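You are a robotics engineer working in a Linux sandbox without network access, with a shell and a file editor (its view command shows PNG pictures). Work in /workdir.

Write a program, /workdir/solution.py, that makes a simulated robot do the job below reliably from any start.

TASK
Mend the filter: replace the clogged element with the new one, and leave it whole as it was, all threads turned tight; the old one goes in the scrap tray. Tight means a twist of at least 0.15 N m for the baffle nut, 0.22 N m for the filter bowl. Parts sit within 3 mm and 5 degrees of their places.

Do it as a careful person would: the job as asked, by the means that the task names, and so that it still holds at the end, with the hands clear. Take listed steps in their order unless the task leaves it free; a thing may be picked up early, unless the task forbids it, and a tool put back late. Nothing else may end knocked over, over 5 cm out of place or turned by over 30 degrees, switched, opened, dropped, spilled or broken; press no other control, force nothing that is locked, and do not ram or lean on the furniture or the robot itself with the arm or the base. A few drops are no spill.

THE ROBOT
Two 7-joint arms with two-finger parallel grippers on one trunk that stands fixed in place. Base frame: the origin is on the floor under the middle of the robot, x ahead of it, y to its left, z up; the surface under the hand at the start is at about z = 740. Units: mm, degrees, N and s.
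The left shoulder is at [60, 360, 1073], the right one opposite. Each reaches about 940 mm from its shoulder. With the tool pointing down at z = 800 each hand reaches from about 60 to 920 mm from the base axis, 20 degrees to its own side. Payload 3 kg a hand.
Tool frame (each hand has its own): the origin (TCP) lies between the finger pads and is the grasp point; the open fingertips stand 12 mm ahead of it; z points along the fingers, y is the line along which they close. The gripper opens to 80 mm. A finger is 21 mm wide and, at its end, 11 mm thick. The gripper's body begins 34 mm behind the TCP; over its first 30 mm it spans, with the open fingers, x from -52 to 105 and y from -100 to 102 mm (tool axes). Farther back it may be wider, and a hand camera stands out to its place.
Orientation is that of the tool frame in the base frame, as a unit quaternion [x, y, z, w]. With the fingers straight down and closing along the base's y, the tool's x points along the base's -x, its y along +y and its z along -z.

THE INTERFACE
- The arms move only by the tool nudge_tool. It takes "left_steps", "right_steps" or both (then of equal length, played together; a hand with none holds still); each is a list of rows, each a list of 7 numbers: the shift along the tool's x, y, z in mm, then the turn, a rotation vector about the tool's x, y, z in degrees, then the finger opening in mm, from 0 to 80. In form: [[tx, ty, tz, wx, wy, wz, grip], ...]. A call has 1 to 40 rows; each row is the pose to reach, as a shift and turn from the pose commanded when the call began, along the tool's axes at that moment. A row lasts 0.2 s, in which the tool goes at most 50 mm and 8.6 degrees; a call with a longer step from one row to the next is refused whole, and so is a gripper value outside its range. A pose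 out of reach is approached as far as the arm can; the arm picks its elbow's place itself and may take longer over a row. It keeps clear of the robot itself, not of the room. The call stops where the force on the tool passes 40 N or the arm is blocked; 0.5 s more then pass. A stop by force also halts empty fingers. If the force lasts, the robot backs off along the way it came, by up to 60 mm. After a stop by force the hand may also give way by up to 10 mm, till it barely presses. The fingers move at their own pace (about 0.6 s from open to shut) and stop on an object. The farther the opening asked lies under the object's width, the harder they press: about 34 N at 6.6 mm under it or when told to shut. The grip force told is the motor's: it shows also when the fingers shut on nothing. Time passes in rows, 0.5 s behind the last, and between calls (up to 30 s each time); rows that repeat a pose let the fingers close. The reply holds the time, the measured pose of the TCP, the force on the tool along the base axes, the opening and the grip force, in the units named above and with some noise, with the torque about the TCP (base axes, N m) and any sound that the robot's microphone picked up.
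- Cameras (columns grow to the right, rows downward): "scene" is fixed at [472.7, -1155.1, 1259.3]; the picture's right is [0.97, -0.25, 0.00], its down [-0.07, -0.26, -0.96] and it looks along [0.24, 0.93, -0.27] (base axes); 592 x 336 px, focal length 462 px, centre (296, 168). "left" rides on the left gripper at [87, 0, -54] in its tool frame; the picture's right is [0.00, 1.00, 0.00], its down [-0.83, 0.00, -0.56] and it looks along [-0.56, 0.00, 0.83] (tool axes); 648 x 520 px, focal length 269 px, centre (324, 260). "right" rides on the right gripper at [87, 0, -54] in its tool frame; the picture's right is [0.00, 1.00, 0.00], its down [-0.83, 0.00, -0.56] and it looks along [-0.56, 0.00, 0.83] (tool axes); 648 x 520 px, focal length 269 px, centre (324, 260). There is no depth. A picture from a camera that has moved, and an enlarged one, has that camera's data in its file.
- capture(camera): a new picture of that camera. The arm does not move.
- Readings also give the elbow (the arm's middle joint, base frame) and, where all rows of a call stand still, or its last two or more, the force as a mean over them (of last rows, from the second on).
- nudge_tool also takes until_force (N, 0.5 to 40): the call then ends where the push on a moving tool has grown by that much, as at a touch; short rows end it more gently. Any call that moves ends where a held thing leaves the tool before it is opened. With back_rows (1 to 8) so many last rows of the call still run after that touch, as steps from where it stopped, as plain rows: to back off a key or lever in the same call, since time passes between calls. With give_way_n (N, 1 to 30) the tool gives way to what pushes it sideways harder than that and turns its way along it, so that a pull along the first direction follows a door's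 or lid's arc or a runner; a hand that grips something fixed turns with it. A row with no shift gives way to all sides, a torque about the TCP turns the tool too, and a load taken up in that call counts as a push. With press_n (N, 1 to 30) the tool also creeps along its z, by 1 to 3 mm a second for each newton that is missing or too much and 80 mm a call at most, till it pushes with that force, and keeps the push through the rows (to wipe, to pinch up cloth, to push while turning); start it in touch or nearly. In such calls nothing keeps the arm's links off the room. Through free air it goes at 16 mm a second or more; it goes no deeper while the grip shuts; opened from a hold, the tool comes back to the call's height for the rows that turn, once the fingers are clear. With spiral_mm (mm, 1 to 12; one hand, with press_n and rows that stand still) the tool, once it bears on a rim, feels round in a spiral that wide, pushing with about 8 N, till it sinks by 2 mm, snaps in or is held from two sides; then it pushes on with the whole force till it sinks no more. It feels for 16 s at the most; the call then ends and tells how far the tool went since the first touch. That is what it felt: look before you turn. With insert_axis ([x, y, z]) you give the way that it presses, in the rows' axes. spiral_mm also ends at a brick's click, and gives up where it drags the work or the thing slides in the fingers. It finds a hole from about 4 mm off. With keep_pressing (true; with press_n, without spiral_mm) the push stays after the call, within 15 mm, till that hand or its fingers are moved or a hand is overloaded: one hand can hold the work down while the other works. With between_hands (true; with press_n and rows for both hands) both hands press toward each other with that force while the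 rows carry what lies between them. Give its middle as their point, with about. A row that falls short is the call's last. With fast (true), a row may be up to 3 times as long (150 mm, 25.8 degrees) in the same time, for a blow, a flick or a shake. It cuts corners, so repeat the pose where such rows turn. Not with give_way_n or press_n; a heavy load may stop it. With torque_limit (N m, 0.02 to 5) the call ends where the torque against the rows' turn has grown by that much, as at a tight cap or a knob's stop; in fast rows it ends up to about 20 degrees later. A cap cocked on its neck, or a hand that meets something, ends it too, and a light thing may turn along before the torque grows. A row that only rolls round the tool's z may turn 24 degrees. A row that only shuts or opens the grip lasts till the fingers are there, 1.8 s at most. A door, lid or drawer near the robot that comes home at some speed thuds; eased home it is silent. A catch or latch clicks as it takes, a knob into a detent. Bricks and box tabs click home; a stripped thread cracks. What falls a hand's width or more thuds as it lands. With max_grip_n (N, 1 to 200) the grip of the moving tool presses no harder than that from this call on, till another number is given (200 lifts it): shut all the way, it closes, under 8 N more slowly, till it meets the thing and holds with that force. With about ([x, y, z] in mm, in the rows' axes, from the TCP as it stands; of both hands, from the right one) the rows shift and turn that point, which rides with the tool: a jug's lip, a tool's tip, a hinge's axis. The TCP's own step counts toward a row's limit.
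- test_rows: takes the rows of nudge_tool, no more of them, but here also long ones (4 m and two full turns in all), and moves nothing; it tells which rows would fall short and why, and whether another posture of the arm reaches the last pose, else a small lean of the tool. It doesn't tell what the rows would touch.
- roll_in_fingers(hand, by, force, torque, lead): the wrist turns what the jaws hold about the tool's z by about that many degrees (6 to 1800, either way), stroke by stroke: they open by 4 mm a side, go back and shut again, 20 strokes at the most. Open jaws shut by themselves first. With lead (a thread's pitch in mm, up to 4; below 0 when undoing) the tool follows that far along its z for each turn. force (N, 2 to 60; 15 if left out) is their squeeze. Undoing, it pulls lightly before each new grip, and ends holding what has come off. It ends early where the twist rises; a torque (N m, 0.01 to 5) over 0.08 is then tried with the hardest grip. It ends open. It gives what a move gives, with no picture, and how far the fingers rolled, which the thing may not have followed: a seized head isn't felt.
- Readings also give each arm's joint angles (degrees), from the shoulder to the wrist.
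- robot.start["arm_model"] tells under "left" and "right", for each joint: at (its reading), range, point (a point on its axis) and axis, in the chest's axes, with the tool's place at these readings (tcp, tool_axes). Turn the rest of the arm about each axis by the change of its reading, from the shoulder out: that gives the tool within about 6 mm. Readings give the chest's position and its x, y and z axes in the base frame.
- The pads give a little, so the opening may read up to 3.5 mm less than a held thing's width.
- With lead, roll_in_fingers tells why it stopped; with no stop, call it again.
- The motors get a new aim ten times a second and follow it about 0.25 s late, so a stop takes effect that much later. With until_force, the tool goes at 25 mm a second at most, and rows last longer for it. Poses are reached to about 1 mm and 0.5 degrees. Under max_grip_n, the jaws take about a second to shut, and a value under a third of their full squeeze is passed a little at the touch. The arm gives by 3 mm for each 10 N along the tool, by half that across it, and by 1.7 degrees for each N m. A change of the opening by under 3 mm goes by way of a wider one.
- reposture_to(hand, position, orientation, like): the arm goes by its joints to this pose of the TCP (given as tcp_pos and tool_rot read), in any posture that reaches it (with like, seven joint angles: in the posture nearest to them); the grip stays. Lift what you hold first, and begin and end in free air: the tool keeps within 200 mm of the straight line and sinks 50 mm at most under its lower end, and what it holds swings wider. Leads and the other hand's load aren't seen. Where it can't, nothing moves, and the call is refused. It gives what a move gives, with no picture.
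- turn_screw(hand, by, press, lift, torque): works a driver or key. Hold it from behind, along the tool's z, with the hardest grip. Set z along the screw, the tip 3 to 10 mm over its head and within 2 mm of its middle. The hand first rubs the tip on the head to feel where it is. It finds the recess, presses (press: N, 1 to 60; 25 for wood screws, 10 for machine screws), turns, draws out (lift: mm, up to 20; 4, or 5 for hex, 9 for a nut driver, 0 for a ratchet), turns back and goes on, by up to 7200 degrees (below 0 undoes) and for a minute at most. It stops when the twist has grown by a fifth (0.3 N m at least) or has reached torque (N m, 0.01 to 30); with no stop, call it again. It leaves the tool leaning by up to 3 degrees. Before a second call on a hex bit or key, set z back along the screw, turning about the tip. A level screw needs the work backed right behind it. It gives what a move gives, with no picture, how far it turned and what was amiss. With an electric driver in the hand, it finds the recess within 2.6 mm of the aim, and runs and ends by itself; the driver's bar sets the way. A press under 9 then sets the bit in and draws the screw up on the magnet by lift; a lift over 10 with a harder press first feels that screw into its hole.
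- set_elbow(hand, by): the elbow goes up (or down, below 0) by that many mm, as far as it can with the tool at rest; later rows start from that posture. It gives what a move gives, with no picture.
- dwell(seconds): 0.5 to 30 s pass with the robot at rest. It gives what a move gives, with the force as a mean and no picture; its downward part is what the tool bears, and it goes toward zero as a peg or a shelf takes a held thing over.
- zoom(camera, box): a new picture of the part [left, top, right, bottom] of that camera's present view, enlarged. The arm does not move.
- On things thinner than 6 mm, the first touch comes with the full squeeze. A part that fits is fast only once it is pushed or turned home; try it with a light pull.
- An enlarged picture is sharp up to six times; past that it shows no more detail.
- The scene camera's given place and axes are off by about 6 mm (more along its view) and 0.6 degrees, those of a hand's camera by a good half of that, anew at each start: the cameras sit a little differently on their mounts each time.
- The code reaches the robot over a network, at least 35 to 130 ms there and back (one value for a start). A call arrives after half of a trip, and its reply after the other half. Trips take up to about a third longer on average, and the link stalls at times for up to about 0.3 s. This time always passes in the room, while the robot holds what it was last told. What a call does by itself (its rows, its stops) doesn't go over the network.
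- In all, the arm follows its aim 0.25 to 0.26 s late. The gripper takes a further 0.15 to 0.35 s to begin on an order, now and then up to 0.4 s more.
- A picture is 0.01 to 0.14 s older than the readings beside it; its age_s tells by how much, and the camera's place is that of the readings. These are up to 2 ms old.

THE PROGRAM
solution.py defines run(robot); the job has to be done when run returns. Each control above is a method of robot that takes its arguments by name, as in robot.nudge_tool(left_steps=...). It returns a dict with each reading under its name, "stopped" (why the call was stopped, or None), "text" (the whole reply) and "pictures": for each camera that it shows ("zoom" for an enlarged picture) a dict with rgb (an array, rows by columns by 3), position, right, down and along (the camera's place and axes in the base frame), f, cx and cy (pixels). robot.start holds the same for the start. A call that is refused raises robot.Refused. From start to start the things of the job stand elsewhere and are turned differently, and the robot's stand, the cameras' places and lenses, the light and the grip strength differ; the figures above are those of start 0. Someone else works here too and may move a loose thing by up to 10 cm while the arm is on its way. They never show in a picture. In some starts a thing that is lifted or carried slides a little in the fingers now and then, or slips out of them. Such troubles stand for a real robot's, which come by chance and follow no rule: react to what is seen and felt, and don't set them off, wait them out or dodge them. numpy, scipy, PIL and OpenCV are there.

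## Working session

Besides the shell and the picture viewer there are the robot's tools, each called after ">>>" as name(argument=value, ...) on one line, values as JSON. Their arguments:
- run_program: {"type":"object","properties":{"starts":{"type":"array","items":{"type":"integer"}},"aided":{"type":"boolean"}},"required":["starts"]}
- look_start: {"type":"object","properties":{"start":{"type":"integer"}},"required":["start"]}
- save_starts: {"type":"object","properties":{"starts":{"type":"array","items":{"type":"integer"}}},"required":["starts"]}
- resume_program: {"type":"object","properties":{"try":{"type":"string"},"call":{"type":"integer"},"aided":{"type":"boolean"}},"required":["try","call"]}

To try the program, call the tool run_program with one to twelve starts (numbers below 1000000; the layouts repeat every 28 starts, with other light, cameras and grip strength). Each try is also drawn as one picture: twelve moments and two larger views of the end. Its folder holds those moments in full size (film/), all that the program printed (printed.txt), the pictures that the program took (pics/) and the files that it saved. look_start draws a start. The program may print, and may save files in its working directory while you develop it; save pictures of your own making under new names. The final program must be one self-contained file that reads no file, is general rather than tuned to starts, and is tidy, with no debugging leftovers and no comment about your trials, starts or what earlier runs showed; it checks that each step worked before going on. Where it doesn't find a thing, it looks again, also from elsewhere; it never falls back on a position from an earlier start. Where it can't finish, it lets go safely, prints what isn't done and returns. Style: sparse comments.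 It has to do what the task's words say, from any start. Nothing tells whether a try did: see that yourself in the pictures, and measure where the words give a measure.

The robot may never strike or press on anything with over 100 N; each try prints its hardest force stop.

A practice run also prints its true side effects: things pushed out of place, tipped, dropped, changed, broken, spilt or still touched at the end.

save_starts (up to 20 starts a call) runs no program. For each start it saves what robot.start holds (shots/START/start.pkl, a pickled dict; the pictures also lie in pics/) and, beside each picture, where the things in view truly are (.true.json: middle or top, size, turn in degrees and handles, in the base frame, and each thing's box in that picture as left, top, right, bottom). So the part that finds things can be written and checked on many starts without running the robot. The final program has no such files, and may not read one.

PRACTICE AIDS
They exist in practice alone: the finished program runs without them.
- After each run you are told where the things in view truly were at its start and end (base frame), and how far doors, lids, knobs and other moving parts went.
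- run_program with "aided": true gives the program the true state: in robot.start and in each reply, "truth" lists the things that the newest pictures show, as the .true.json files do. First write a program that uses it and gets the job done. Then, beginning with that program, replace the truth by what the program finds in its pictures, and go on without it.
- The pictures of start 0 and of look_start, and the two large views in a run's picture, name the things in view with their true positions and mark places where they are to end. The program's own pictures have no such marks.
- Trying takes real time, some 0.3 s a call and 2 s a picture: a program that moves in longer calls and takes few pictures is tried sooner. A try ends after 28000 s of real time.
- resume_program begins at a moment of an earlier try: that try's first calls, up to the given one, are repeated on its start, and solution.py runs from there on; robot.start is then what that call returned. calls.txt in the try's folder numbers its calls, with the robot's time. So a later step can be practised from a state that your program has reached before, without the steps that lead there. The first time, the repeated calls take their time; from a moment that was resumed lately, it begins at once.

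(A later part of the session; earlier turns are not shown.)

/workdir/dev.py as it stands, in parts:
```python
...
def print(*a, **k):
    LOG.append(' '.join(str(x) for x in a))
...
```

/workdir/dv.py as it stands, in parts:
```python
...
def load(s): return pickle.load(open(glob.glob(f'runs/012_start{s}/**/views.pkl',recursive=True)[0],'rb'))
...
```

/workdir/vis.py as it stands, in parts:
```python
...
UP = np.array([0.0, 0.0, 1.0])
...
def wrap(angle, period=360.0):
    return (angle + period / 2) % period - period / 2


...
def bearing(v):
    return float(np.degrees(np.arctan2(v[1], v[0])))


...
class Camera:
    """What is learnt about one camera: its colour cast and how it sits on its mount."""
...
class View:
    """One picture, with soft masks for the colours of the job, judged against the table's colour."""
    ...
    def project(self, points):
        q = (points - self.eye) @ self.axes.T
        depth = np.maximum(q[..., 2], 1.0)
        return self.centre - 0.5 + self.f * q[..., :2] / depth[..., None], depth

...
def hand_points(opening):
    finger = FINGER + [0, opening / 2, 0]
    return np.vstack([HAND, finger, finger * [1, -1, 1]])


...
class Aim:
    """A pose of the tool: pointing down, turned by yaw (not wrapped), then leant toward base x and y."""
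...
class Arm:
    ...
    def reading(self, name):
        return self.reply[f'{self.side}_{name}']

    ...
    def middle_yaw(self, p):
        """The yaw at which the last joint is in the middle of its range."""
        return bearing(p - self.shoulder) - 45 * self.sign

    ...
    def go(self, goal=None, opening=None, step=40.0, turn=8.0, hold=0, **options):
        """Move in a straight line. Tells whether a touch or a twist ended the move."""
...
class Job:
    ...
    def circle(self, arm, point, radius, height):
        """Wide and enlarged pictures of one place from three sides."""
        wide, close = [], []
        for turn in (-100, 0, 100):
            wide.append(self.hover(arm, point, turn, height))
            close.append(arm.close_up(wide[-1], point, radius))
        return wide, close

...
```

```bash
cd /workdir && awk '/Done: fit the new/{f=1} /Done: fit the baffle/{f=0} f' runs/018_start23/log.txt | cut -c1-200 | head -70; echo ======; awk '/Done: take off the baffle/{f=1} f' runs/018_start17/log.txt | cut -c1-200 | head -24
```

```text
Done: fit the new element.
  t558 #156 plan baffle nut right [ 591.  -119.2  758. ] yaw 150 [0. 0.] -> [729.8 -89.7 851.5] goal
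  t565 confirm baffle nut [ 591.  -119.2  749.5] -> [ 588.9 -122.2  749.5] t0 s-0.20 T[586, -182, 749] t0 y-84 
Trouble on the way to fit the baffle nut: the baffle nut is not where it was.
  t581 examine baffle nut [ 591.  -119.2  749.5] t0 s0.00 -> [ 590.4 -120.6  749.5] t0 s-0.20 T[586, -191, 749] t0 y-84
  t602 examine baffle nut [ 586.7 -190.5  747.3] t3 s0.94 -> [ 584.9 -190.2  749.5] t0 s0.98 T[586, -191, 749] t0 y-84
  t602 LOCATED baffle nut [ 584.9 -190.2  749.5] t0 s0.98 axis [  0.   0. 100.] T[586, -191, 749] t0 y-84
  t602 #183 plan baffle nut right [ 584.9 -190.2  758. ] yaw 105 [0. 0.] -> [729.8 -89.7 851.5] goal
  t612 confirm baffle nut [ 584.9 -190.2  749.5] -> [ 587.3 -192.6  749.5] t0 s0.99 T[586, -191, 749] t0 y-84 
   t615 r [588.1, -191.8, 772.2] w43.2 row 5: touch 
Trouble on the way to fit the baffle nut: something is in the way.
  t630 examine baffle nut [ 587.3 -192.6  749.5] t0 s0.98 -> [ 584.7 -191.   749.5] t0 s0.97 T[586, -191, 749] t0 y-84
  t630 LOCATED baffle nut [ 584.7 -191.   749.5] t0 s0.97 axis [  0.   0. 100.] T[586, -191, 749] t0 y-84
  t630 #201 plan baffle nut right [ 584.7 -191.   758. ] yaw -0 [0. 0.] -> [729.8 -89.7 851.5] goal
  t644 confirm baffle nut [ 584.7 -191.   749.5] -> [ 584.9 -190.   749.5] t0 s0.96 T[586, -191, 749] t0 y-84 
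   t648 r [585.1, -190.1, 764.2] w43.0 row 5: touch 
Trouble on the way to fit the baffle nut: something is in the way.
  t660 examine baffle nut [ 584.9 -190.   749.5] t0 s0.97 -> [ 584.9 -190.2  749.5] t0 s0.98 T[586, -191, 749] t0 y-84
  t660 LOCATED baffle nut [ 584.9 -190.2  749.5] t0 s0.98 axis [  0.   0. 100.] T[586, -191, 749] t0 y-84
  t660 #219 plan baffle nut right [ 584.9 -190.2  758. ] yaw 180 [0. 0.] -> [729.8 -89.7 851.5] goal
  t668 confirm baffle nut [ 584.9 -190.2  749.5] -> [ 588.1 -189.5  749.5] t0 s1.00 T[586, -191, 749] t0 y-84 
   t672 r [588.8, -190.4, 774.6] w43.1 row 4: touch 
Trouble on the way to fit the baffle nut: something is in the way.
  t689 examine baffle nut [ 588.1 -189.5  749.5] t0 s0.98 -> [ 585.9 -190.7  749.5] t0 s0.99 T[586, -191, 749] t0 y-84
  t689 LOCATED baffle nut [ 585.9 -190.7  749.5] t0 s0.99 axis [  0.   0. 100.] T[586, -191, 749] t0 y-84
   test: right hand would fall short: row 5, 6 (row 5: joint 7 at its end (1 is at the shoulder); short by 2.0 mm and 55.0 degree
   test: right hand would fall short: row 5, 6, 7 (row 5: joint 7 at its end (1 is at the shoulder); short by 0.0 mm and 52.0 deg
   test: right hand would fall short: row 5, 6 (row 5: joint 7 at its end (1 is at the shoulder); short by 1.0 mm and 52.0 degree
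   test: right hand would fall short: row 5, 6 (row 5: joint 7 at its end (1 is at the shoulder); short by 1.0 mm and 40.0 degree
   test: right hand would fall short: row 5, 6 (row 5: joint 7 at its end (1 is at the shoulder); short by 0.0 mm and 56.0 degree
  t701 #245 plan baffle nut left [ 585.9 -190.7  758. ] yaw -30 [13.  -7.5] -> [729.8 -89.7 851.5] goal
  t705 confirm baffle nut [ 585.9 -190.7  749.5] -> [ 584.4 -188.9  749.5] t0 s0.98 T[586, -191, 749] t0 y-84 
  t713 deliver [729.7 -89.6 860.5] yaw -30 [13.  -7.5]
   t719 l [730.2, -89.4, 871.7] w20.6 row 8: touch 
  t719 down? False baffle nut [730.3 -89.5 862.7] seen [731.  -88.3 864.2] t0 s0.37 T[731, -90, 863] t1 y-85
   t722 l [727.7, -88.9, 866.3] w20.6 row 4: it sank and bears again, or is held from two sides ['went: [-0.8, 0.2, -5.2]']
   t790 l [730.6, -89.8, 863.6] w33.5  ['fingers rolled: 433.0']
   t855 l [730.3, -89.2, 862.6] w33.0  ['fingers rolled: 427.0']
   t922 l [730.2, -89.3, 862.7] w32.1  ['fingers rolled: 357.0']
   t978 l [731.4, -89.9, 862.1] w21.6 the arm has no room for the strokes ['fingers rolled: 312.0']
Trouble on the way to fit the baffle nut: the baffle nut did not run home: 1529 degrees (the arm has no room for the strokes).
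Trouble on the way to fit the baffle nut: the left arm did not arrive (out of reach).
  t1000 examine baffle nut [729.8 -89.7 857.5] t0 s0.00 -> [730.1 -90.9 852.5] t0 s0.99 T[730, -90, 853] t0 y176
  t1000 LOCATED baffle nut [730.1 -90.9 852.5] t0 s0.99 axis [  0.   0. 100.] T[730, -90, 853] t0 y176
  t1000 #284 plan baffle nut right [730.1 -90.9 861. ] yaw 75 [0. 0.] -> [729.8 -89.7 851.5] goal
  t1014 confirm baffle nut [730.1 -90.9 852.5] -> [730.5 -89.9 852.5] t0 s0.97 T[730, -90, 853] t0 y176 
   t1087 r [729.9, -91.0, 864.4] w32.6  ['fingers rolled: -880.0']
   t1148 r [729.6, -91.3, 870.4] w20.6 it has come off its thread and is still held ['fingers rolled: -720.0']
  t1151 deliver [729.9 -89.7 860.3] yaw 165 [ 0. -0.]
   t1156 r [730.0, -89.6, 869.4] w20.6 row 9: touch 
  t1156 down? False baffle nut [729.9 -89.6 860.6] seen [730.2 -88.4 861.6] t0 s0.42 T[730, -89, 862] t1 y-91
   t1162 r [729.9, -89.0, 865.6] w20.2 row 4: it sank and bears again, or is held from two sides ['went: [-0.3, 0.1, -0.3]']
   t1232 r [729.9, -89.6, 861.6] w32.1  ['fingers rolled: 1160.0']
   t1295 r [729.1, -89.8, 859.0] w32.1  ['fingers rolled: 890.0']
   t1321 r [729.2, -90.3, 858.7] w31.9 the twist at the wrist rose to the torque asked for ['fingers rolled: 125.0']
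The baffle nut is tightened to 0.28 N m.
  twists [0, -11, -2, 13, 6, 12, 3, 9, 24, 24, 31]
  t1414 confirm baffle nut [729.8 -89.7 851.5] -> [730.6 -90.1 851.5] t0 s0.95 T[730, -90, 852] t0 y-122 
======
Done: take off the baffle nut.
  t497 tray [870.  -64.5] [102.9 139.5] T[869, -66, 755] t0 y5
  t497 #114 plan clogged element right [730.8  10.4 833. ] yaw 15 [0. 0.] -> [ 754. -104.  758.] spot
  t501 confirm clogged element [730.8  10.4 824. ] -> [728.6   9.9 824. ] t0 s0.97 T[730, 10, 824] t0 y-90 
  t510 deliver [ 753.9 -104.2  767.1] yaw 60 [-0.  -0.1]
   t520 r [753.9, -103.9, 768.5] w25.6 row 30: touch 
  t524 confirm clogged element [ 754.1 -103.7  758. ] -> [ 751.7 -106.5  758. ] t0 s0.86 T[754, -105, 758] t0 y-46 
  t524 #132 plan clogged element right [ 751.7 -106.5  767. ] yaw 135 [0. 0.] -> [ 754. -104.  758.] spot
  t528 confirm clogged element [ 751.7 -106.5  758. ] -> [ 753.8 -106.9  758. ] t0 s0.92 T[754, -105, 758] t0 y-46 
  t537 deliver [ 754.6 -104.6  768. ] yaw 135 [ 0.1 -0.1]
   t541 r [754.9, -104.4, 766.9] w26.5 row 7: touch 
  t545 confirm clogged element [ 754.3 -103.6  758. ] -> [ 755.3 -103.8  758. ] t0 s0.84 T[753, -102, 758] t0 y-46 
  t545 #150 plan clogged element right [ 755.3 -103.8  767. ] yaw 135 [0. 0.] -> [ 754. -104.  758.] spot
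  t548 confirm clogged element [ 755.3 -103.8  758. ] -> [ 753.9 -103.5  758. ] t0 s0.86 T[753, -102, 758] t0 y-46 
  t556 deliver [ 753.8 -103.8  767.7] yaw 135 [-0.1  0.1]
   t560 r [753.7, -103.3, 768.9] w26.6 row 7: touch 
  t564 confirm clogged element [ 753.9 -103.7  758. ] -> [ 754.7 -104.5  758. ] t0 s0.89 T[753, -103, 758] t0 y-46 
Trouble on the way to put the clogged element in the scrap tray: no grip on the clogged element suits its place.
  t580 examine clogged element [ 754.7 -104.5  758. ] t0 s0.00 -> [ 753.1 -103.4  758. ] t0 s0.90 T[753, -103, 758] t0 y-46
  t580 LOCATED clogged element [ 753.1 -103.4  758. ] t0 s0.90 axis [  0.   0. 100.] T[753, -103, 758] t0 y-46
  t587 tray [871.3 -65.6] [102.1 138.2] T[869, -66, 755] t0 y5
  t587 #181 plan clogged element right [ 753.1 -103.4  767. ] yaw 60 [0. 0.] -> [ 754. -104.  758.] spot
  t592 confirm clogged element [ 753.1 -103.4  758. ] -> [ 753.9 -103.5  758. ] t0 s0.89 T[753, -103, 758] t0 y-46 
  t600 deliver [ 754.6 -103.   767.7] yaw 60 [0.  0.1]
```

View /workdir/runs/018_start17/film.png

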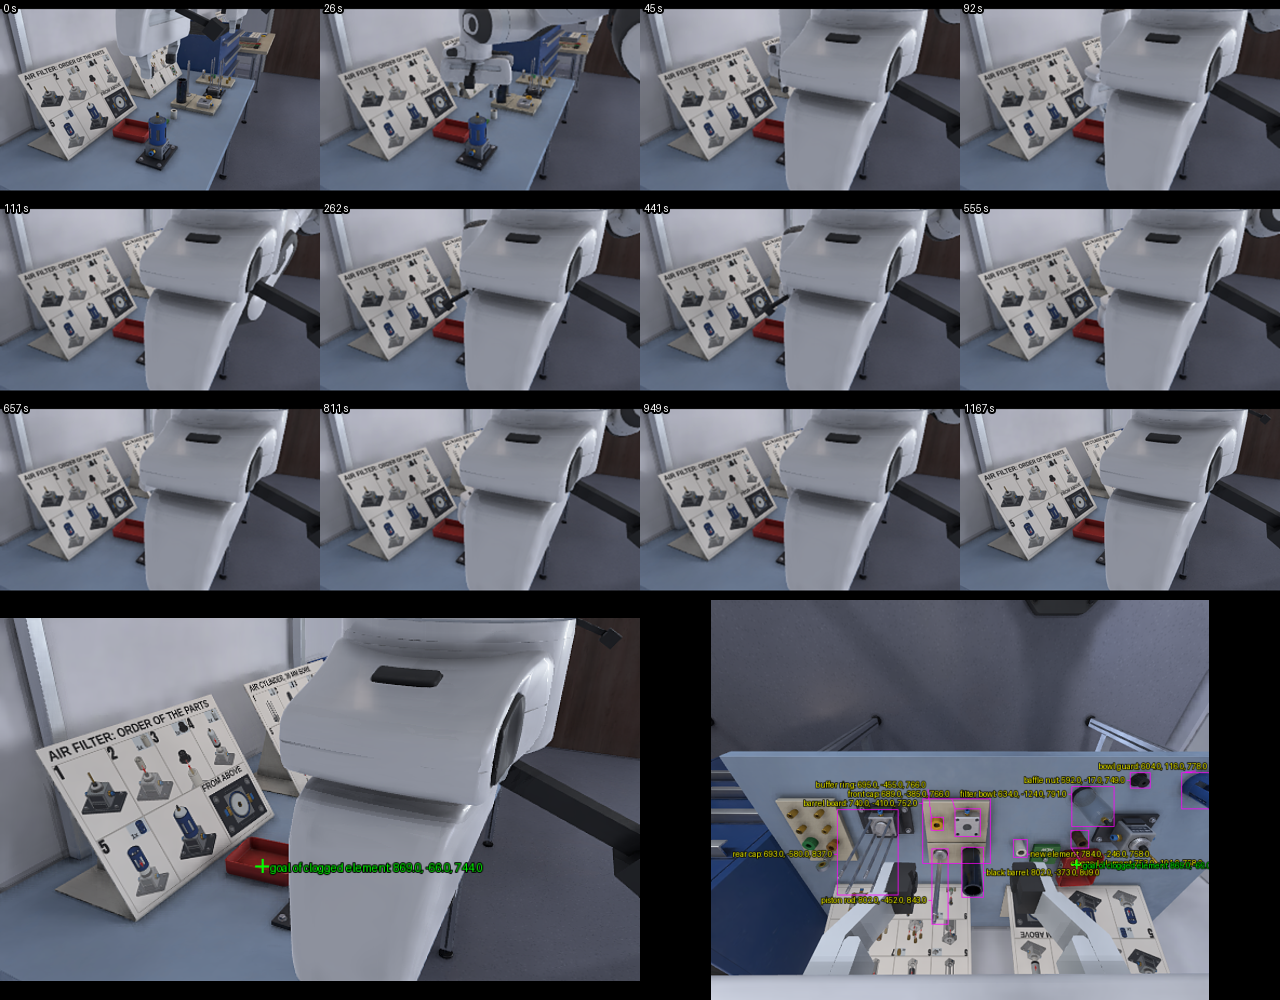

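View /workdir/runs/018_start11/film.png

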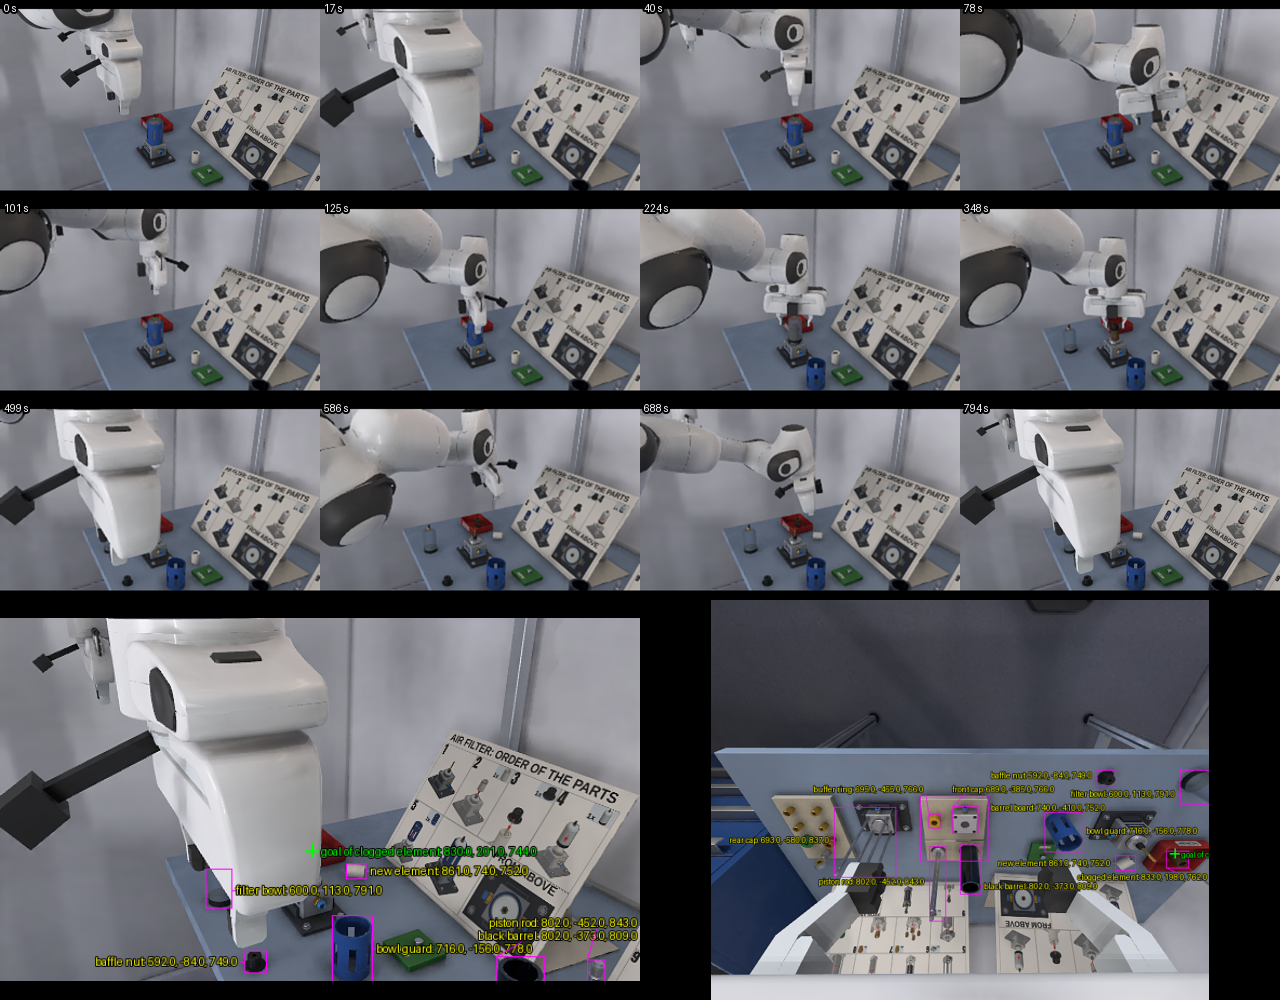

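```bash
cd /workdir && grep -E "confirm (bowl guard|filter bowl)" runs/018_start23/log.txt | cut -c1-170; echo =====12; awk '/Done: put the clogged/{f=1} /Done: fit the baffle/{f=0} f' runs/018_start12/log.txt | cut -c1-180; echo ====11; sed -n 4,16p runs/018_start11/log.txt | cut -c1-180; for s in 5 6 8 12 14 15 21 22 23 24; do grep -E "twists" runs/018_start$s/log.txt | tr '\n' ' '; echo; done; grep -h "confirm" runs/018_*/log.txt | sed -E 's/.*confirm ([a-z ]+) \[.* s(-?[0-9.]+) .*/\1 \2/' | sort -k1,2 -k3n | awk '{k=$1" "$2; a[k]=a[k]" "$3} END{for(k in a) print k, a[k]}' | cut -c1-160
```

```text
  t88 confirm bowl guard [729.8 -89.7 834. ] -> [730.  -89.4 834. ] t0 s0.64 T[730, -90, 834] t0 y-90 turn -0
  t111 confirm bowl guard [ 655.5 -238.7  778. ] -> [ 656.3 -237.6  778. ] t0 s0.87 T[655, -238, 778] t0 y-89 turn 1
  t116 confirm filter bowl [729.8 -89.7 847. ] -> [730.9 -89.2 847. ] t0 s0.96 T[730, -90, 847] t0 y-90 
  t266 confirm filter bowl [630.7  45.  791. ] -> [629.2  45.2 791. ] t0 s0.75 T[629, 44, 791] t0 y105 
  t1418 confirm filter bowl [629.2  45.2 791. ] -> [630.4  44.  791. ] t0 s0.96 T[629, 44, 791] t0 y105 
  t1554 confirm filter bowl [729.8 -89.7 847. ] -> [730.9 -90.9 847. ] t0 s0.96 T[730, -90, 848] t0 y108 
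  t1560 confirm bowl guard [ 656.3 -237.6  778. ] -> [ 656.7 -238.3  778. ] t0 s0.88 T[656, -238, 778] t0 y-89 turn 0
  t1585 confirm bowl guard [729.8 -89.7 834. ] -> [729.6 -89.3 834. ] t0 s0.63 T[730, -90, 834] t0 y-90 turn 0
=====12
Done: put the clogged element in the scrap tray.
  t514 #137 plan new element right [ 729.5 -169.2  767. ] yaw 0 [0. 0.] -> [729.    9.9 824. ] goal
  t519 confirm new element [ 729.5 -169.2  758. ] -> [ 667.4 -175.6  758. ] t0 s-0.01 T[731, -111, 758] t0 y75 
Trouble on the way to fit the new element: the new element is not where it was.
  t532 examine new element [ 729.5 -169.2  758. ] t0 s0.91 -> [ 729.9 -111.1  758. ] t0 s0.43 T[731, -111, 758] t0 y75
  t550 examine new element [ 730.4 -110.9  758.8] t1 s0.88 -> [ 731.  -111.4  758. ] t0 s0.92 T[731, -111, 758] t0 y75
  t550 LOCATED new element [ 731.  -111.4  758. ] t0 s0.92 axis [  0.   0. 100.] T[731, -111, 758] t0 y75
  t550 #163 plan new element right [ 731.  -111.4  767. ] yaw 135 [0. 0.] -> [729.    9.9 824. ] goal
  t558 confirm new element [ 731.  -111.4  758. ] -> [ 732.4 -110.3  758. ] t0 s0.93 T[731, -111, 758] t0 y75 
  t566 deliver [729.1   9.9 832.6] yaw 135 [ 0.1 -0.1]
   t568 r [732.3, -110.3, 904.8] w0.0 row 5: the held thing left the tool 
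Trouble on the way to fit the new element: the new element slipped from the fingers.
  t583 examine new element [ 732.3 -110.3  758. ] t0 s0.00 -> [ 733.5 -111.2  758. ] t0 s0.91 T[733, -111, 758] t0 y70
  t583 LOCATED new element [ 733.5 -111.2  758. ] t0 s0.91 axis [  0.   0. 100.] T[733, -111, 758] t0 y70
  t583 #185 plan new element right [ 733.5 -111.2  767. ] yaw 135 [0. 0.] -> [729.    9.9 824. ] goal
  t590 confirm new element [ 733.5 -111.2  758. ] -> [ 733.  -112.1  758. ] t0 s0.94 T[733, -111, 758] t0 y70 
  t598 deliver [729.2   9.7 833.2] yaw 135 [-0.1  0.1]
   t607 r [729.1, 9.4, 833.9] w24.7 row 20: touch 
  t613 confirm new element [729.    9.9 824. ] -> [729.7  12.  824. ] t0 s0.57 T[730, 11, 824] t0 y70 
Done: fit the new element.
  t613 #204 plan baffle nut right [ 605.2 -220.8  758. ] yaw 135 [0. 0.] -> [729.    9.9 851.5] goal
  t620 confirm baffle nut [ 605.2 -220.8  749.5] -> [ 605.1 -220.4  749.5] t0 s0.99 T[605, -220, 749] t0 y-97 
  t629 deliver [729.   10.  860.1] yaw 135 [ 0. -0.]
   t636 r [728.3, 12.2, 871.6] w21.1 row 8: touch 
  t636 down? False baffle nut [728.3  12.2 863.1] seen [727.9  11.8 864.3] t0 s0.49 T[728, 13, 864] t0 y-98
   t642 r [729.7, 9.3, 864.3] w20.2 row 4: it sank and bears again, or is held from two sides ['went: [0.1, -1.1, -7.8]']
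   t710 r [731.6, 9.0, 862.0] w32.0  ['fingers rolled: 1100.0']
   t771 r [730.1, 9.8, 858.9] w32.0  ['fingers rolled: 910.0']
   t797 r [729.7, 10.0, 858.4] w31.9 the twist at the wrist rose to the torque asked for ['fingers rolled: 149.0']
The baffle nut is tightened to 0.19 N m.
  twists [0, 7, 7, 5, 2, 3, -5, -9, -7, -8, -13, 7, 3, 11, 11, 18, 20, 18]
  t948 confirm baffle nut [729.    9.9 851.5] -> [729.8  11.7 851.5] t0 s0.99 T[730, 10, 852] t0 y-134 
====11
  t82 #45 plan bowl guard right [730.2  10.  868. ] yaw 165 [0. 0.] -> [ 716. -156.  778.] spot
  t90 confirm bowl guard [730.2  10.  834. ] -> [730.5  10.2 834. ] t0 s0.73 T[730, 10, 834] t0 y-90 turn -2
   t98 r [730.9, 10.2, 883.8] w54.4  ['heard: pop']
  t98 deliver [ 716.1 -156.   811.5] yaw 167 [-0.  0.]
   t101 r [730.2, 9.3, 990.0] w30.1 row 5: the held thing left the tool 
Trouble on the way to take off the bowl guard: the bowl guard slipped from the fingers.
  t116 examine bowl guard [730.2  10.  834. ] t0 s0.00 -> [729.9   8.9 833.8] t0 s0.77 T[730, 10, 835] t0 y-90
  t116 LOCATED bowl guard [729.9   8.9 833.8] t0 s0.77 axis [  0.   0. 100.] T[730, 10, 835] t0 y-90
  t116 #67 plan bowl guard right [729.9   8.9 867.8] yaw 165 [0. 0.] -> [ 716. -156.  778.] spot
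  t121 confirm bowl guard [729.9   8.9 833.8] -> [730.1   9.5 833.8] t0 s0.75 T[730, 10, 835] t0 y-90 turn -2
  t129 deliver [ 716.1 -156.   811.5] yaw 167 [-0.1  0. ]
   t142 r [716.5, -155.0, 808.5] w54.9 row 38: touch 
  t146 confirm bowl guard [ 716.6 -155.3  778. ] -> [ 716.5 -156.4  778. ] t0 s0.87 T[716, -156, 778] t0 y-88 turn 0
  twists [-1, 14, 12, 21, 20, 30]   twists [0, 36, 36] 
  twists [0, -10, -14, 1, 3, 5, 7, 9, 15, 15, 17, 25, 21, 18, 11, 17, 13, 4]   twists [1, 36, 35] 
  twists [0, 0, 12, 8, 7, 1, -7, -3, -16, -11, -24, -3, 5, 10, 11, 20, 22, 26]   twists [0, 35, 32] 
  twists [0, 7, 7, 5, 2, 3, -5, -9, -7, -8, -13, 7, 3, 11, 11, 18, 20, 18]   twists [0, 48, 45] 
  twists [0, -6, 0, 4, 8, 11, 10, 13, 28, 30]   twists [0, 53, 53] 
  twists [0, -1, -5, -3, -9, -13, -1, -1, 3, 4, 1, 20, 11, 11, 23, 16, 11, 9]   twists [0, 39, 36] 
  twists [0, 18, 22, 22, 17, 18, 10, 12, 13, 7, 4, 0, -4, -6, -12, -12, -17, 9]   twists [0, 35, 36] 
  twists [0, -6, -6, -3, 6, 4, 8, 13, 9, 11, 23, 26]   twists [0, 40, 38] 
  twists [0, -11, -2, 13, 6, 12, 3, 9, 24, 24, 31]   twists [-1, 36, 40] 
  twists [0, 0, 0, -4, -5, -9, -12, -5, 6, 8, 14, 17, 20, 28]   twists [1, 38, 34] 
new element  -0.01 -0.01 0.35 0.45 0.48 0.50 0.53 0.53 0.54 0.54 0.57 0.57 0.57 0.59 0.59 0.68 0.72 0.73 0.79 0.80 0.80 0.81 0.81 0.82 0.82 0.83 0.85 0.86 0.88 
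baffle nut  -0.20 0.75 0.82 0.83 0.85 0.87 0.87 0.88 0.88 0.88 0.89 0.89 0.89 0.90 0.93 0.95 0.95 0.96 0.96 0.97 0.97 0.97 0.97 0.97 0.98 0.98 0.98 0.98 0.98 0.
clogged element  0.58 0.58 0.66 0.70 0.71 0.75 0.75 0.75 0.78 0.80 0.81 0.82 0.82 0.82 0.83 0.84 0.84 0.84 0.85 0.86 0.86 0.86 0.86 0.86 0.86 0.87 0.87 0.87 0.8
bowl guard  -0.20 0.49 0.56 0.58 0.60 0.61 0.62 0.62 0.63 0.63 0.63 0.63 0.64 0.64 0.65 0.65 0.65 0.66 0.66 0.67 0.68 0.69 0.70 0.73 0.75 0.80 0.80 0.81 0.82 0.
filter bowl  0.01 0.68 0.72 0.72 0.75 0.76 0.78 0.79 0.80 0.82 0.83 0.83 0.84 0.84 0.84 0.87 0.88 0.89 0.89 0.90 0.90 0.90 0.90 0.90 0.91 0.91 0.92 0.92 0.92 0.
```

```bash
cd /workdir && cut -c1-200 runs/017_start4/log.txt | head -18; for s in 5 6 14 15 21 22 24; do echo == $s; awk '/Done: fit the new/{f=1} /Done: fit the baffle/{f=0} f' runs/018_start$s/log.txt | grep -vE "touch|tightened|Done|twists|sank" | sed -E 's/\[[ 0-9.,-]+\]//g' | cut -c1-120; done
```

```text
open cmd 106.9 meas 107.0 nut -59.0 Tz [0.   0.   0.   0.01] F [ 1.  1. -0.] p [731.1 -90.8 866.9] w 69.5 0.1
shut cmd 107.0 meas 106.8 nut -59.0 Tz [-0.04 -0.01 -0.01 -0.05] F [-0. -0.  0.] p [730.8 -90.9 866.9] w 45.5 32.6
t0 cmd 105.5 meas 106.4 nut -59.0 Tz [0.4  0.34 0.34 0.36] F [-4. -1.  2.] p [730.9 -90.9 867. ] w 45.5 33.1
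t1 cmd 104.0 meas 104.8 nut -61.0 Tz [0.42 0.34 0.39 0.38] F [-3.  0.  1.] p [730.9 -90.9 867. ] w 45.5 33.4
t2 cmd 102.5 meas 103.5 nut -62.0 Tz [0.35 0.42 0.39 0.35] F [-4.  1.  1.] p [730.8 -90.9 867. ] w 45.5 33.5
t3 cmd 101.3 meas 101.8 nut -64.0 Tz [0.37 0.37 0.31 0.32] F [-0. -0.  0.] p [730.8 -90.9 867. ] w 45.5 32.6
t4 cmd 99.8 meas 100.2 nut -65.0 Tz [0.28 0.29 0.36 0.35] F [-3. -1.  2.] p [730.8 -91.  866.9] w 45.5 33.2
t5 cmd 98.3 meas 99.4 nut -66.0 Tz [0.79 0.76 0.86 0.72] F [ 0. -1.  3.] p [730.7 -91.  866.9] w 45.5 33.1
t6 cmd 96.8 meas 98.4 nut -66.0 Tz [0.98 1.07 1.01 1.02] F [ 0. -0.  2.] p [730.7 -90.7 866.9] w 45.6 33.2
t7 cmd 95.3 meas 96.8 nut -66.0 Tz [1.03 1.   1.02 0.97] F [-3.  1.  1.] p [730.7 -90.5 866.9] w 45.7 32.7
t8 cmd 94.5 meas 95.4 nut -66.0 Tz [1.03 0.97 0.91 0.97] F [-0. -1.  0.] p [730.7 -90.8 866.9] w 46.1 33.2
open cmd 94.1 meas 93.4 nut -66.0 Tz [ 0.01  0.   -0.02  0.  ] F [ 0. -0. -0.] p [730.7 -90.8 866.9] w 69.3 0.2
shut cmd 93.8 meas 93.4 nut -66.0 Tz [ 0.01  0.   -0.03  0.01] F [ 0. -0. -0.] p [730.6 -90.9 866.9] w 46.2 33.2
u0 cmd 95.5 meas 95.1 nut -64.0 Tz [-0.42 -0.38 -0.41 -0.34] F [-0.  0.  0.] p [730.7 -90.9 866.9] w 46.1 32.8
u1 cmd 97.5 meas 96.6 nut -62.0 Tz [-0.42 -0.34 -0.31 -0.32] F [-2.  0.  1.] p [730.7 -90.8 866.9] w 46.1 32.3
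u2 cmd 99.2 meas 98.9 nut -60.0 Tz [-0.37 -0.33 -0.42 -0.32] F [-0.  0. -0.] p [730.7 -90.8 867. ] w 46.1 32.7
u3 cmd 101.2 meas 100.9 nut -58.0 Tz [-0.36 -0.37 -0.37 -0.34] F [-0.  0.  3.] p [730.7 -90.8 867. ] w 46.1 32.4
u4 cmd 103.2 meas 102.9 nut -56.0 Tz [-0.32 -0.34 -0.3  -0.31] F [-3. -1.  3.] p [730.8 -90.8 867. ] w 46.1 32.6
== 5
  t542 #157 plan baffle nut right  yaw 165  ->  goal
  t549 confirm baffle nut  ->  t0 s1.00 T t0 y-82 
  t557 deliver  yaw 165 
  t563 down? False baffle nut  seen  t0 s0.51 T t0 y-83
   t642 r  w31.9  ['fingers rolled: 1050.0']
   t706 r  w33.3  ['fingers rolled: 1010.0']
   t732 r  w32.8 the twist at the wrist rose to the torque asked for ['fingers rolled: 125.0']
  t790 confirm baffle nut  ->  t0 s0.99 T t0 y-107 
== 6
  t1342 #309 plan baffle nut right  yaw -15  ->  goal
  t1349 confirm baffle nut  ->  t0 s0.98 T t0 y-82 
  t1357 deliver  yaw -15 
  t1363 down? False baffle nut  seen  t0 s0.38 T t0 y-83
   t1431 r  w32.5  ['fingers rolled: 980.0']
   t1493 r  w32.0  ['fingers rolled: 900.0']
   t1530 r  w32.2 the twist at the wrist rose to the torque asked for ['fingers rolled: 318.0']
  t1677 confirm baffle nut  ->  t0 s0.99 T t0 y-127 
== 14
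  t643 #205 plan baffle nut right  yaw 75  ->  goal
  t649 confirm baffle nut  ->  t0 s0.98 T t0 y-83 
  t657 deliver  yaw 75 
  t663 down? False baffle nut  seen  t0 s0.51 T t1 y-82
   t734 r  w32.3  ['fingers rolled: 1050.0']
   t796 r  w32.3  ['fingers rolled: 900.0']
   t835 r  w32.0 the twist at the wrist rose to the torque asked for ['fingers rolled: 302.0']
  t921 confirm baffle nut  ->  t0 s0.95 T t0 y-112 
== 15
  t556 #158 plan baffle nut right  yaw -15  ->  goal
  t563 confirm baffle nut  ->  t0 s1.00 T t0 y-98 
  t571 deliver  yaw -15 
   t646 r  w34.2  ['fingers rolled: 950.0']
   t708 r  w33.5  ['fingers rolled: 910.0']
   t746 r  w33.1 the twist at the wrist rose to the torque asked for ['fingers rolled: 326.0']
  t895 confirm baffle nut  ->  t0 s0.99 T t0 y-128 
== 21
  t559 #158 plan baffle nut right  yaw 165  ->  goal
  t566 confirm baffle nut  ->  t0 s0.99 T t0 y-69 
  t574 deliver  yaw 165 
   t649 r  w45.9  ['fingers rolled: 960.0']
   t717 r  w46.9  ['fingers rolled: 880.0']
   t756 r  w46.1 the twist at the wrist rose to the torque asked for ['fingers rolled: 307.0']
  t908 confirm baffle nut  ->  t0 s0.99 T t0 y-94 
== 22
  t1310 #272 plan baffle nut right  yaw 150  ->  goal
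  t1316 confirm baffle nut  ->  t0 s1.00 T t0 y-98 
  t1325 deliver  yaw 150 
  t1331 down? False baffle nut  seen  t0 s0.43 T t0 y-97
   t1405 r  w31.9  ['fingers rolled: 1140.0']
   t1467 r  w32.2  ['fingers rolled: 900.0']
   t1493 r  w31.6 the twist at the wrist rose to the torque asked for ['fingers rolled: 132.0']
  t1596 confirm baffle nut  ->  t0 s0.93 T t0 y-124 
== 24
  t553 #158 plan baffle nut right  yaw 45  ->  goal
  t559 confirm baffle nut  ->  t0 s0.98 T t0 y-97 
  t567 deliver  yaw 45 
   t641 r  w46.0  ['fingers rolled: 840.0']
   t708 r  w47.0  ['fingers rolled: 900.0']
   t758 r  w47.0 the twist at the wrist rose to the torque asked for ['fingers rolled: 404.0']
  t875 confirm baffle nut  ->  t0 s0.96 T t0 y-124 
```

```bash
cd /workdir && cut -c1-200 runs/016_start4/log.txt; grep -n roll runs/018_start21/calls.txt; sed -n '/^19[0-9] /p' runs/018_start21/calls.txt | tr '\n' ';'
```

```text
open cmd 106.9 meas 106.7 nut -106.0 Tz [0.   0.   0.   0.01] F [ 1.  1. -0.] p [731.  -91.3 859.3] w 43.4 0.1
shut cmd 106.8 meas 106.6 nut -105.0 Tz [-0.05 -0.05 -0.04 -0.03] F [-0.  0.  0.] p [731.  -91.3 859.2] w 20.7 33.4
t0 cmd 103.8 meas 103.8 nut -105.0 Tz [ 0.02 -0.04 -0.03 -0.12] F [-3. -3.  1.] p [730.8 -91.  859.2] w 20.2 33.1
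t1 cmd 100.8 meas 100.7 nut -105.0 Tz [-0.09 -0.05 -0.07 -0.11] F [1. 1. 0.] p [729.8 -90.7 858.7] w 19.8 33.1
t2 cmd 97.8 meas 97.9 nut -106.0 Tz [-0.03 -0.08 -0.05  0.07] F [-1. -1.  1.] p [729.8 -90.8 858.7] w 19.8 33.2
t3 cmd 94.8 meas 94.8 nut -108.0 Tz [-0.01  0.   -0.06  0.11] F [-0. -1.  1.] p [729.7 -90.8 858.6] w 19.8 32.8
t4 cmd 92.0 meas 91.9 nut -111.0 Tz [ 0.1  -0.01  0.07  0.1 ] F [-0. -1.  0.] p [729.7 -90.8 858.5] w 19.6 33.2
t5 cmd 89.0 meas 88.7 nut -113.0 Tz [ 0.19 -0.04 -0.01  0.19] F [-0. -0.  1.] p [729.7 -90.8 858.4] w 19.7 32.7
t6 cmd 86.0 meas 85.8 nut -116.0 Tz [ 0.27  0.19 -0.03  0.12] F [-1.  0. -0.] p [729.7 -90.8 858.5] w 19.7 32.8
t7 cmd 83.1 meas 82.9 nut -118.0 Tz [ 0.04  0.26 -0.01  0.26] F [-1. -1.  0.] p [729.6 -90.8 858.5] w 19.7 32.6
t8 cmd 80.1 meas 79.9 nut -121.0 Tz [0.19 0.16 0.22 0.23] F [-1. -0. -0.] p [729.6 -90.8 858.6] w 19.7 33.3
t9 cmd 77.2 meas 76.9 nut -123.0 Tz [0.36 0.22 0.08 0.18] F [ 0. -0. -0.] p [729.6 -90.8 858.7] w 19.7 33.1
t10 cmd 74.3 meas 74.1 nut -125.0 Tz [0.31 0.24 0.37 0.33] F [-1. -1.  1.] p [729.6 -90.7 858.7] w 19.7 32.5
t11 cmd 71.3 meas 71.0 nut -126.0 Tz [0.3  0.13 0.23 0.28] F [-1. -0.  1.] p [729.6 -90.8 858.7] w 19.9 33.2
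t12 cmd 68.3 meas 68.1 nut -126.0 Tz [0.16 0.25 0.09 0.17] F [-5. -1.  1.] p [729.6 -90.6 858.6] w 20.4 32.8
t13 cmd 65.3 meas 65.1 nut -127.0 Tz [0.02 0.08 0.13 0.26] F [-1.  0. -0.] p [729.5 -90.8 858.7] w 20.4 32.7
open cmd 65.2 meas 65.1 nut -127.0 Tz [0.02 0.03 0.03 0.  ] F [-0. -0.  0.] p [730.3 -89.3 858.9] w 42.5 0.0
shut cmd 65.2 meas 65.1 nut -127.0 Tz [0.2  0.3  0.24 0.24] F [-2.  0.  1.] p [730.1 -89.2 858.9] w 20.4 33.0
u0 cmd 68.0 meas 68.2 nut -127.0 Tz [0.13 0.25 0.   0.21] F [0. 1. 0.] p [730.2 -89.1 858.9] w 20.2 33.0
u1 cmd 71.0 meas 71.3 nut -127.0 Tz [0.07 0.34 0.31 0.14] F [-3.  1.  0.] p [730.4 -88.8 858.9] w 19.8 33.1
u2 cmd 73.8 meas 74.0 nut -127.0 Tz [ 0.07  0.17 -0.01  0.31] F [-1. -0.  1.] p [730.2 -89.3 859.2] w 19.7 33.4
u3 cmd 76.8 meas 76.6 nut -127.0 Tz [-0.17 -0.15 -0.09 -0.17] F [-3.  2.  2.] p [730.2 -89.1 859. ] w 19.7 32.7
u4 cmd 79.5 meas 79.6 nut -126.0 Tz [-0.08 -0.26 -0.1  -0.21] F [-2. -0.  1.] p [730.2 -89.  858.9] w 19.7 33.2
u5 cmd 82.5 meas 82.3 nut -123.0 Tz [-0.19 -0.25 -0.22 -0.19] F [-1.  4.  0.] p [730.2 -89.1 858.9] w 19.8 32.6
u6 cmd 85.5 meas 85.4 nut -121.0 Tz [-0.14 -0.22 -0.19 -0.19] F [-4.  1.  0.] p [730.1 -89.3 858.9] w 20.0 33.5
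u7 cmd 88.5 meas 88.2 nut -118.0 Tz [-0.23 -0.11 -0.17 -0.22] F [-5.  1.  0.] p [730.1 -89.3 858.8] w 19.9 33.3
u8 cmd 91.5 meas 91.5 nut -114.0 Tz [-0.17 -0.17 -0.1  -0.17] F [-2.  2. -0.] p [730.1 -89.4 858.8] w 19.9 33.3
u9 cmd 94.5 meas 94.5 nut -111.0 Tz [-0.15 -0.07 -0.02 -0.13] F [-5.  0.  2.] p [730.1 -89.5 858.8] w 19.8 32.9
72:72 197.3 s roll_in_fingers
74:74 256.6 s roll_in_fingers
95:95 359.2 s roll_in_fingers
97:97 434.8 s roll_in_fingers
99:99 466.7 s roll_in_fingers
174:174 649.4 s roll_in_fingers
176:176 716.8 s roll_in_fingers
178:178 756.2 s roll_in_fingers
328:328 1011.2 s roll_in_fingers
330:330 1039.0 s roll_in_fingers
190 772.7 s dwell;191 773.8 s dwell;192 774.9 s dwell;193 776.0 s dwell;194 777.4 s nudge_tool;195 778.5 s dwell;196 779.5 s dwell;197 780.6 s dwell;198 781.7 s dwell;199 782.8 s dwell;
```

```bash
cd /workdir && cat > /tmp/exp2.py <<'EOF'

import pickle
def run(robot):
    arm, other = Arm(robot, 'right'), Arm(robot, 'left')
    out = []
    sc = robot.start['pictures']['scene']
    eye = np.array(sc['position'])
    p = np.array([640.0, -200.0, 1000.0])
    b = bearing(eye - p)
    print(eye, b)
    for yaw in [b + 90, b + 180, b + 270]:
        yaw = arm.middle_yaw(p) + wrap(yaw - arm.middle_yaw(p))
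        arm.opening = 43
        try:
            arm.go(Aim(p, yaw, np.zeros(2)), hold=3)
        except Retry as e:
            print(e)
        v = View(sc, Camera())
        uv, d = v.project(p + 60 * UP)
        h = 150 * v.f / d
        box = [int(x) for x in np.clip([uv[0] - h, uv[1] - h * 0.6, uv[0] + h, uv[1] + h * 0.6], 0, [592, 336, 592, 336])]
        r = robot.zoom(camera='scene', box=box)
        out.append((r['pictures']['zoom'], arm.reading('tcp_pos'), arm.reading('tool_rot')))
    pickle.dump(out, open('hand.pkl', 'wb'))
EOF
cat vis.py /tmp/exp2.py > solution.py; python3 - <<'EOF'
import json,glob
for s in range(28):
    try:
        j=json.load(open(glob.glob(f'/workdir/shots/{s}/pics/*scene.json')[0])); print(s, j.get('position'))
    except Exception as e: print(s,e)
EOF
```

```text
0 [472.7, -1155.1, 1259.3]
1 [158.8, 543.0, 1066.1]
2 [561.7, -773.3, 1266.4]
3 [214.5, -1042.2, 1324.8]
4 [405.8, -763.4, 1288.3]
5 [184.5, -675.4, 1157.0]
6 [-147.4, -825.8, 1329.4]
7 [257.2, -970.1, 1390.1]
8 [203.7, 535.6, 1174.3]
9 [248.9, -780.0, 1092.3]
10 [179.7, -579.8, 1263.0]
11 [406.2, -668.2, 1239.3]
12 [174.1, -494.3, 1220.6]
13 [277.7, -692.1, 1150.0]
14 [809.0, -799.1, 1099.2]
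15 [235.9, 634.4, 1088.0]
16 [226.5, 584.8, 1174.6]
17 [417.0, 611.9, 1251.7]
18 [532.8, -792.0, 1122.6]
19 [126.0, -518.8, 1125.3]
20 [567.2, -814.7, 1277.8]
21 [601.5, -789.6, 1074.2]
22 [285.3, -1057.4, 1372.3]
23 [319.1, -741.9, 1112.9]
24 [142.7, -590.2, 1149.8]
25 [253.6, -716.0, 1075.8]
26 [675.9, -840.5, 1277.1]
27 [441.6, -792.3, 1111.1]
```

>>> run_program(starts=[21], aided=true)

```text
start 21: the program ran to its end; ended at 9 s after 6 calls; force stops 0; side effects: none; picture: runs/020_start21/film.png
truly, at the start (base frame, mm): new element middle [789.0, -64.0, 758.0], turned -96.0 degrees; baffle nut middle [730.0, 10.0, 852.0], turned -90.0 degrees; filter bowl middle [730.0, 10.0, 847.0], turned -90.0 degrees; bowl guard middle [730.0, 10.0, 834.0], turned -90.0 degrees; clogged element middle [730.0, 10.0, 824.0], turned -90.0 degrees; flt scrap top [830.0, 200.0, 744.0], turned -90.0 degrees; front cap middle [689.0, -385.0, 766.0], turned -90.0 degrees; black barrel middle [802.0, -373.0, 809.0], turned 0.0 degrees; buffer ring middle [695.0, -455.0, 766.0], turned 0.0 degrees; barrel board middle [740.0, -410.0, 752.0], turned -90.0 degrees; spares block middle [820.0, -170.0, 751.0], turned -90.0 degrees; piston rod middle [802.0, -452.0, 843.0], turned 0.0 degrees
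truly, at the end (base frame, mm): new element middle [789.0, -64.0, 758.0], turned -96.0 degrees; baffle nut middle [730.0, 10.0, 852.0], turned -90.0 degrees; filter bowl middle [730.0, 10.0, 847.0], turned -90.0 degrees; bowl guard middle [730.0, 10.0, 834.0], turned -90.0 degrees; clogged element middle [730.0, 10.0, 824.0], turned -90.0 degrees; flt scrap top [830.0, 200.0, 744.0], turned -90.0 degrees; front cap middle [689.0, -385.0, 766.0], turned -90.0 degrees; black barrel middle [802.0, -373.0, 809.0], turned 0.0 degrees; spares block middle [820.0, -170.0, 751.0], turned -90.0 degrees; barrel board middle [740.0, -410.0, 752.0], turned -90.0 degrees; buffer ring middle [695.0, -455.0, 766.0], turned 0.0 degrees; piston rod middle [802.0, -452.0, 843.0], turned 0.0 degrees
[ 601.5 -789.6 1074.2] -93.73602490428452
```

```bash
cd /workdir && cat > /tmp/hand.py <<'EOF'
import sys; sys.path.insert(0,'/workdir')
from vis import *
import pickle
out=pickle.load(open('runs/020_start21/hand.pkl','rb'))
ims=[]
for pic,p,q in out:
    cam=Camera(); cam.cast=np.zeros(2,np.float32)
    v=View(pic,cam); R=Rot.from_quat(q); im=cv2.resize(pic['rgb'],None,fx=1.5,fy=1.5)
    if len(sys.argv)>1:
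        uv,_=v.project(np.array(p)+R.apply(hand_points(43)))
        for u in uv: cv2.circle(im,tuple(((u+.5)*1.5).astype(int)),1,(255,0,0),-1)
    ax=0 if abs(R.apply([1,0,0])@v.axes[0])>.7 else 1
    for a in range(-120,121,20):
        for z in range(-140,21,20):
            pt=np.zeros(3); pt[ax]=a; pt[2]=z
            u,_=v.project(np.array(p)+R.apply(pt)); u=tuple(((u+.5)*1.5).astype(int))
            cv2.drawMarker(im,u,(0,255,0) if a and z else (255,255,0),cv2.MARKER_CROSS,5)
    ims.append(im)
h=min(i.shape[0] for i in ims); w=min(i.shape[1] for i in ims)
ims=[i[:h,:w] for i in ims]
cv2.imwrite('/tmp/hand.png',np.vstack([np.hstack(ims[:2]),np.hstack([ims[2],0*ims[2]])])[...,::-1]); print(h,w)
EOF
python3 /tmp/hand.py
```

```text
504 888
```

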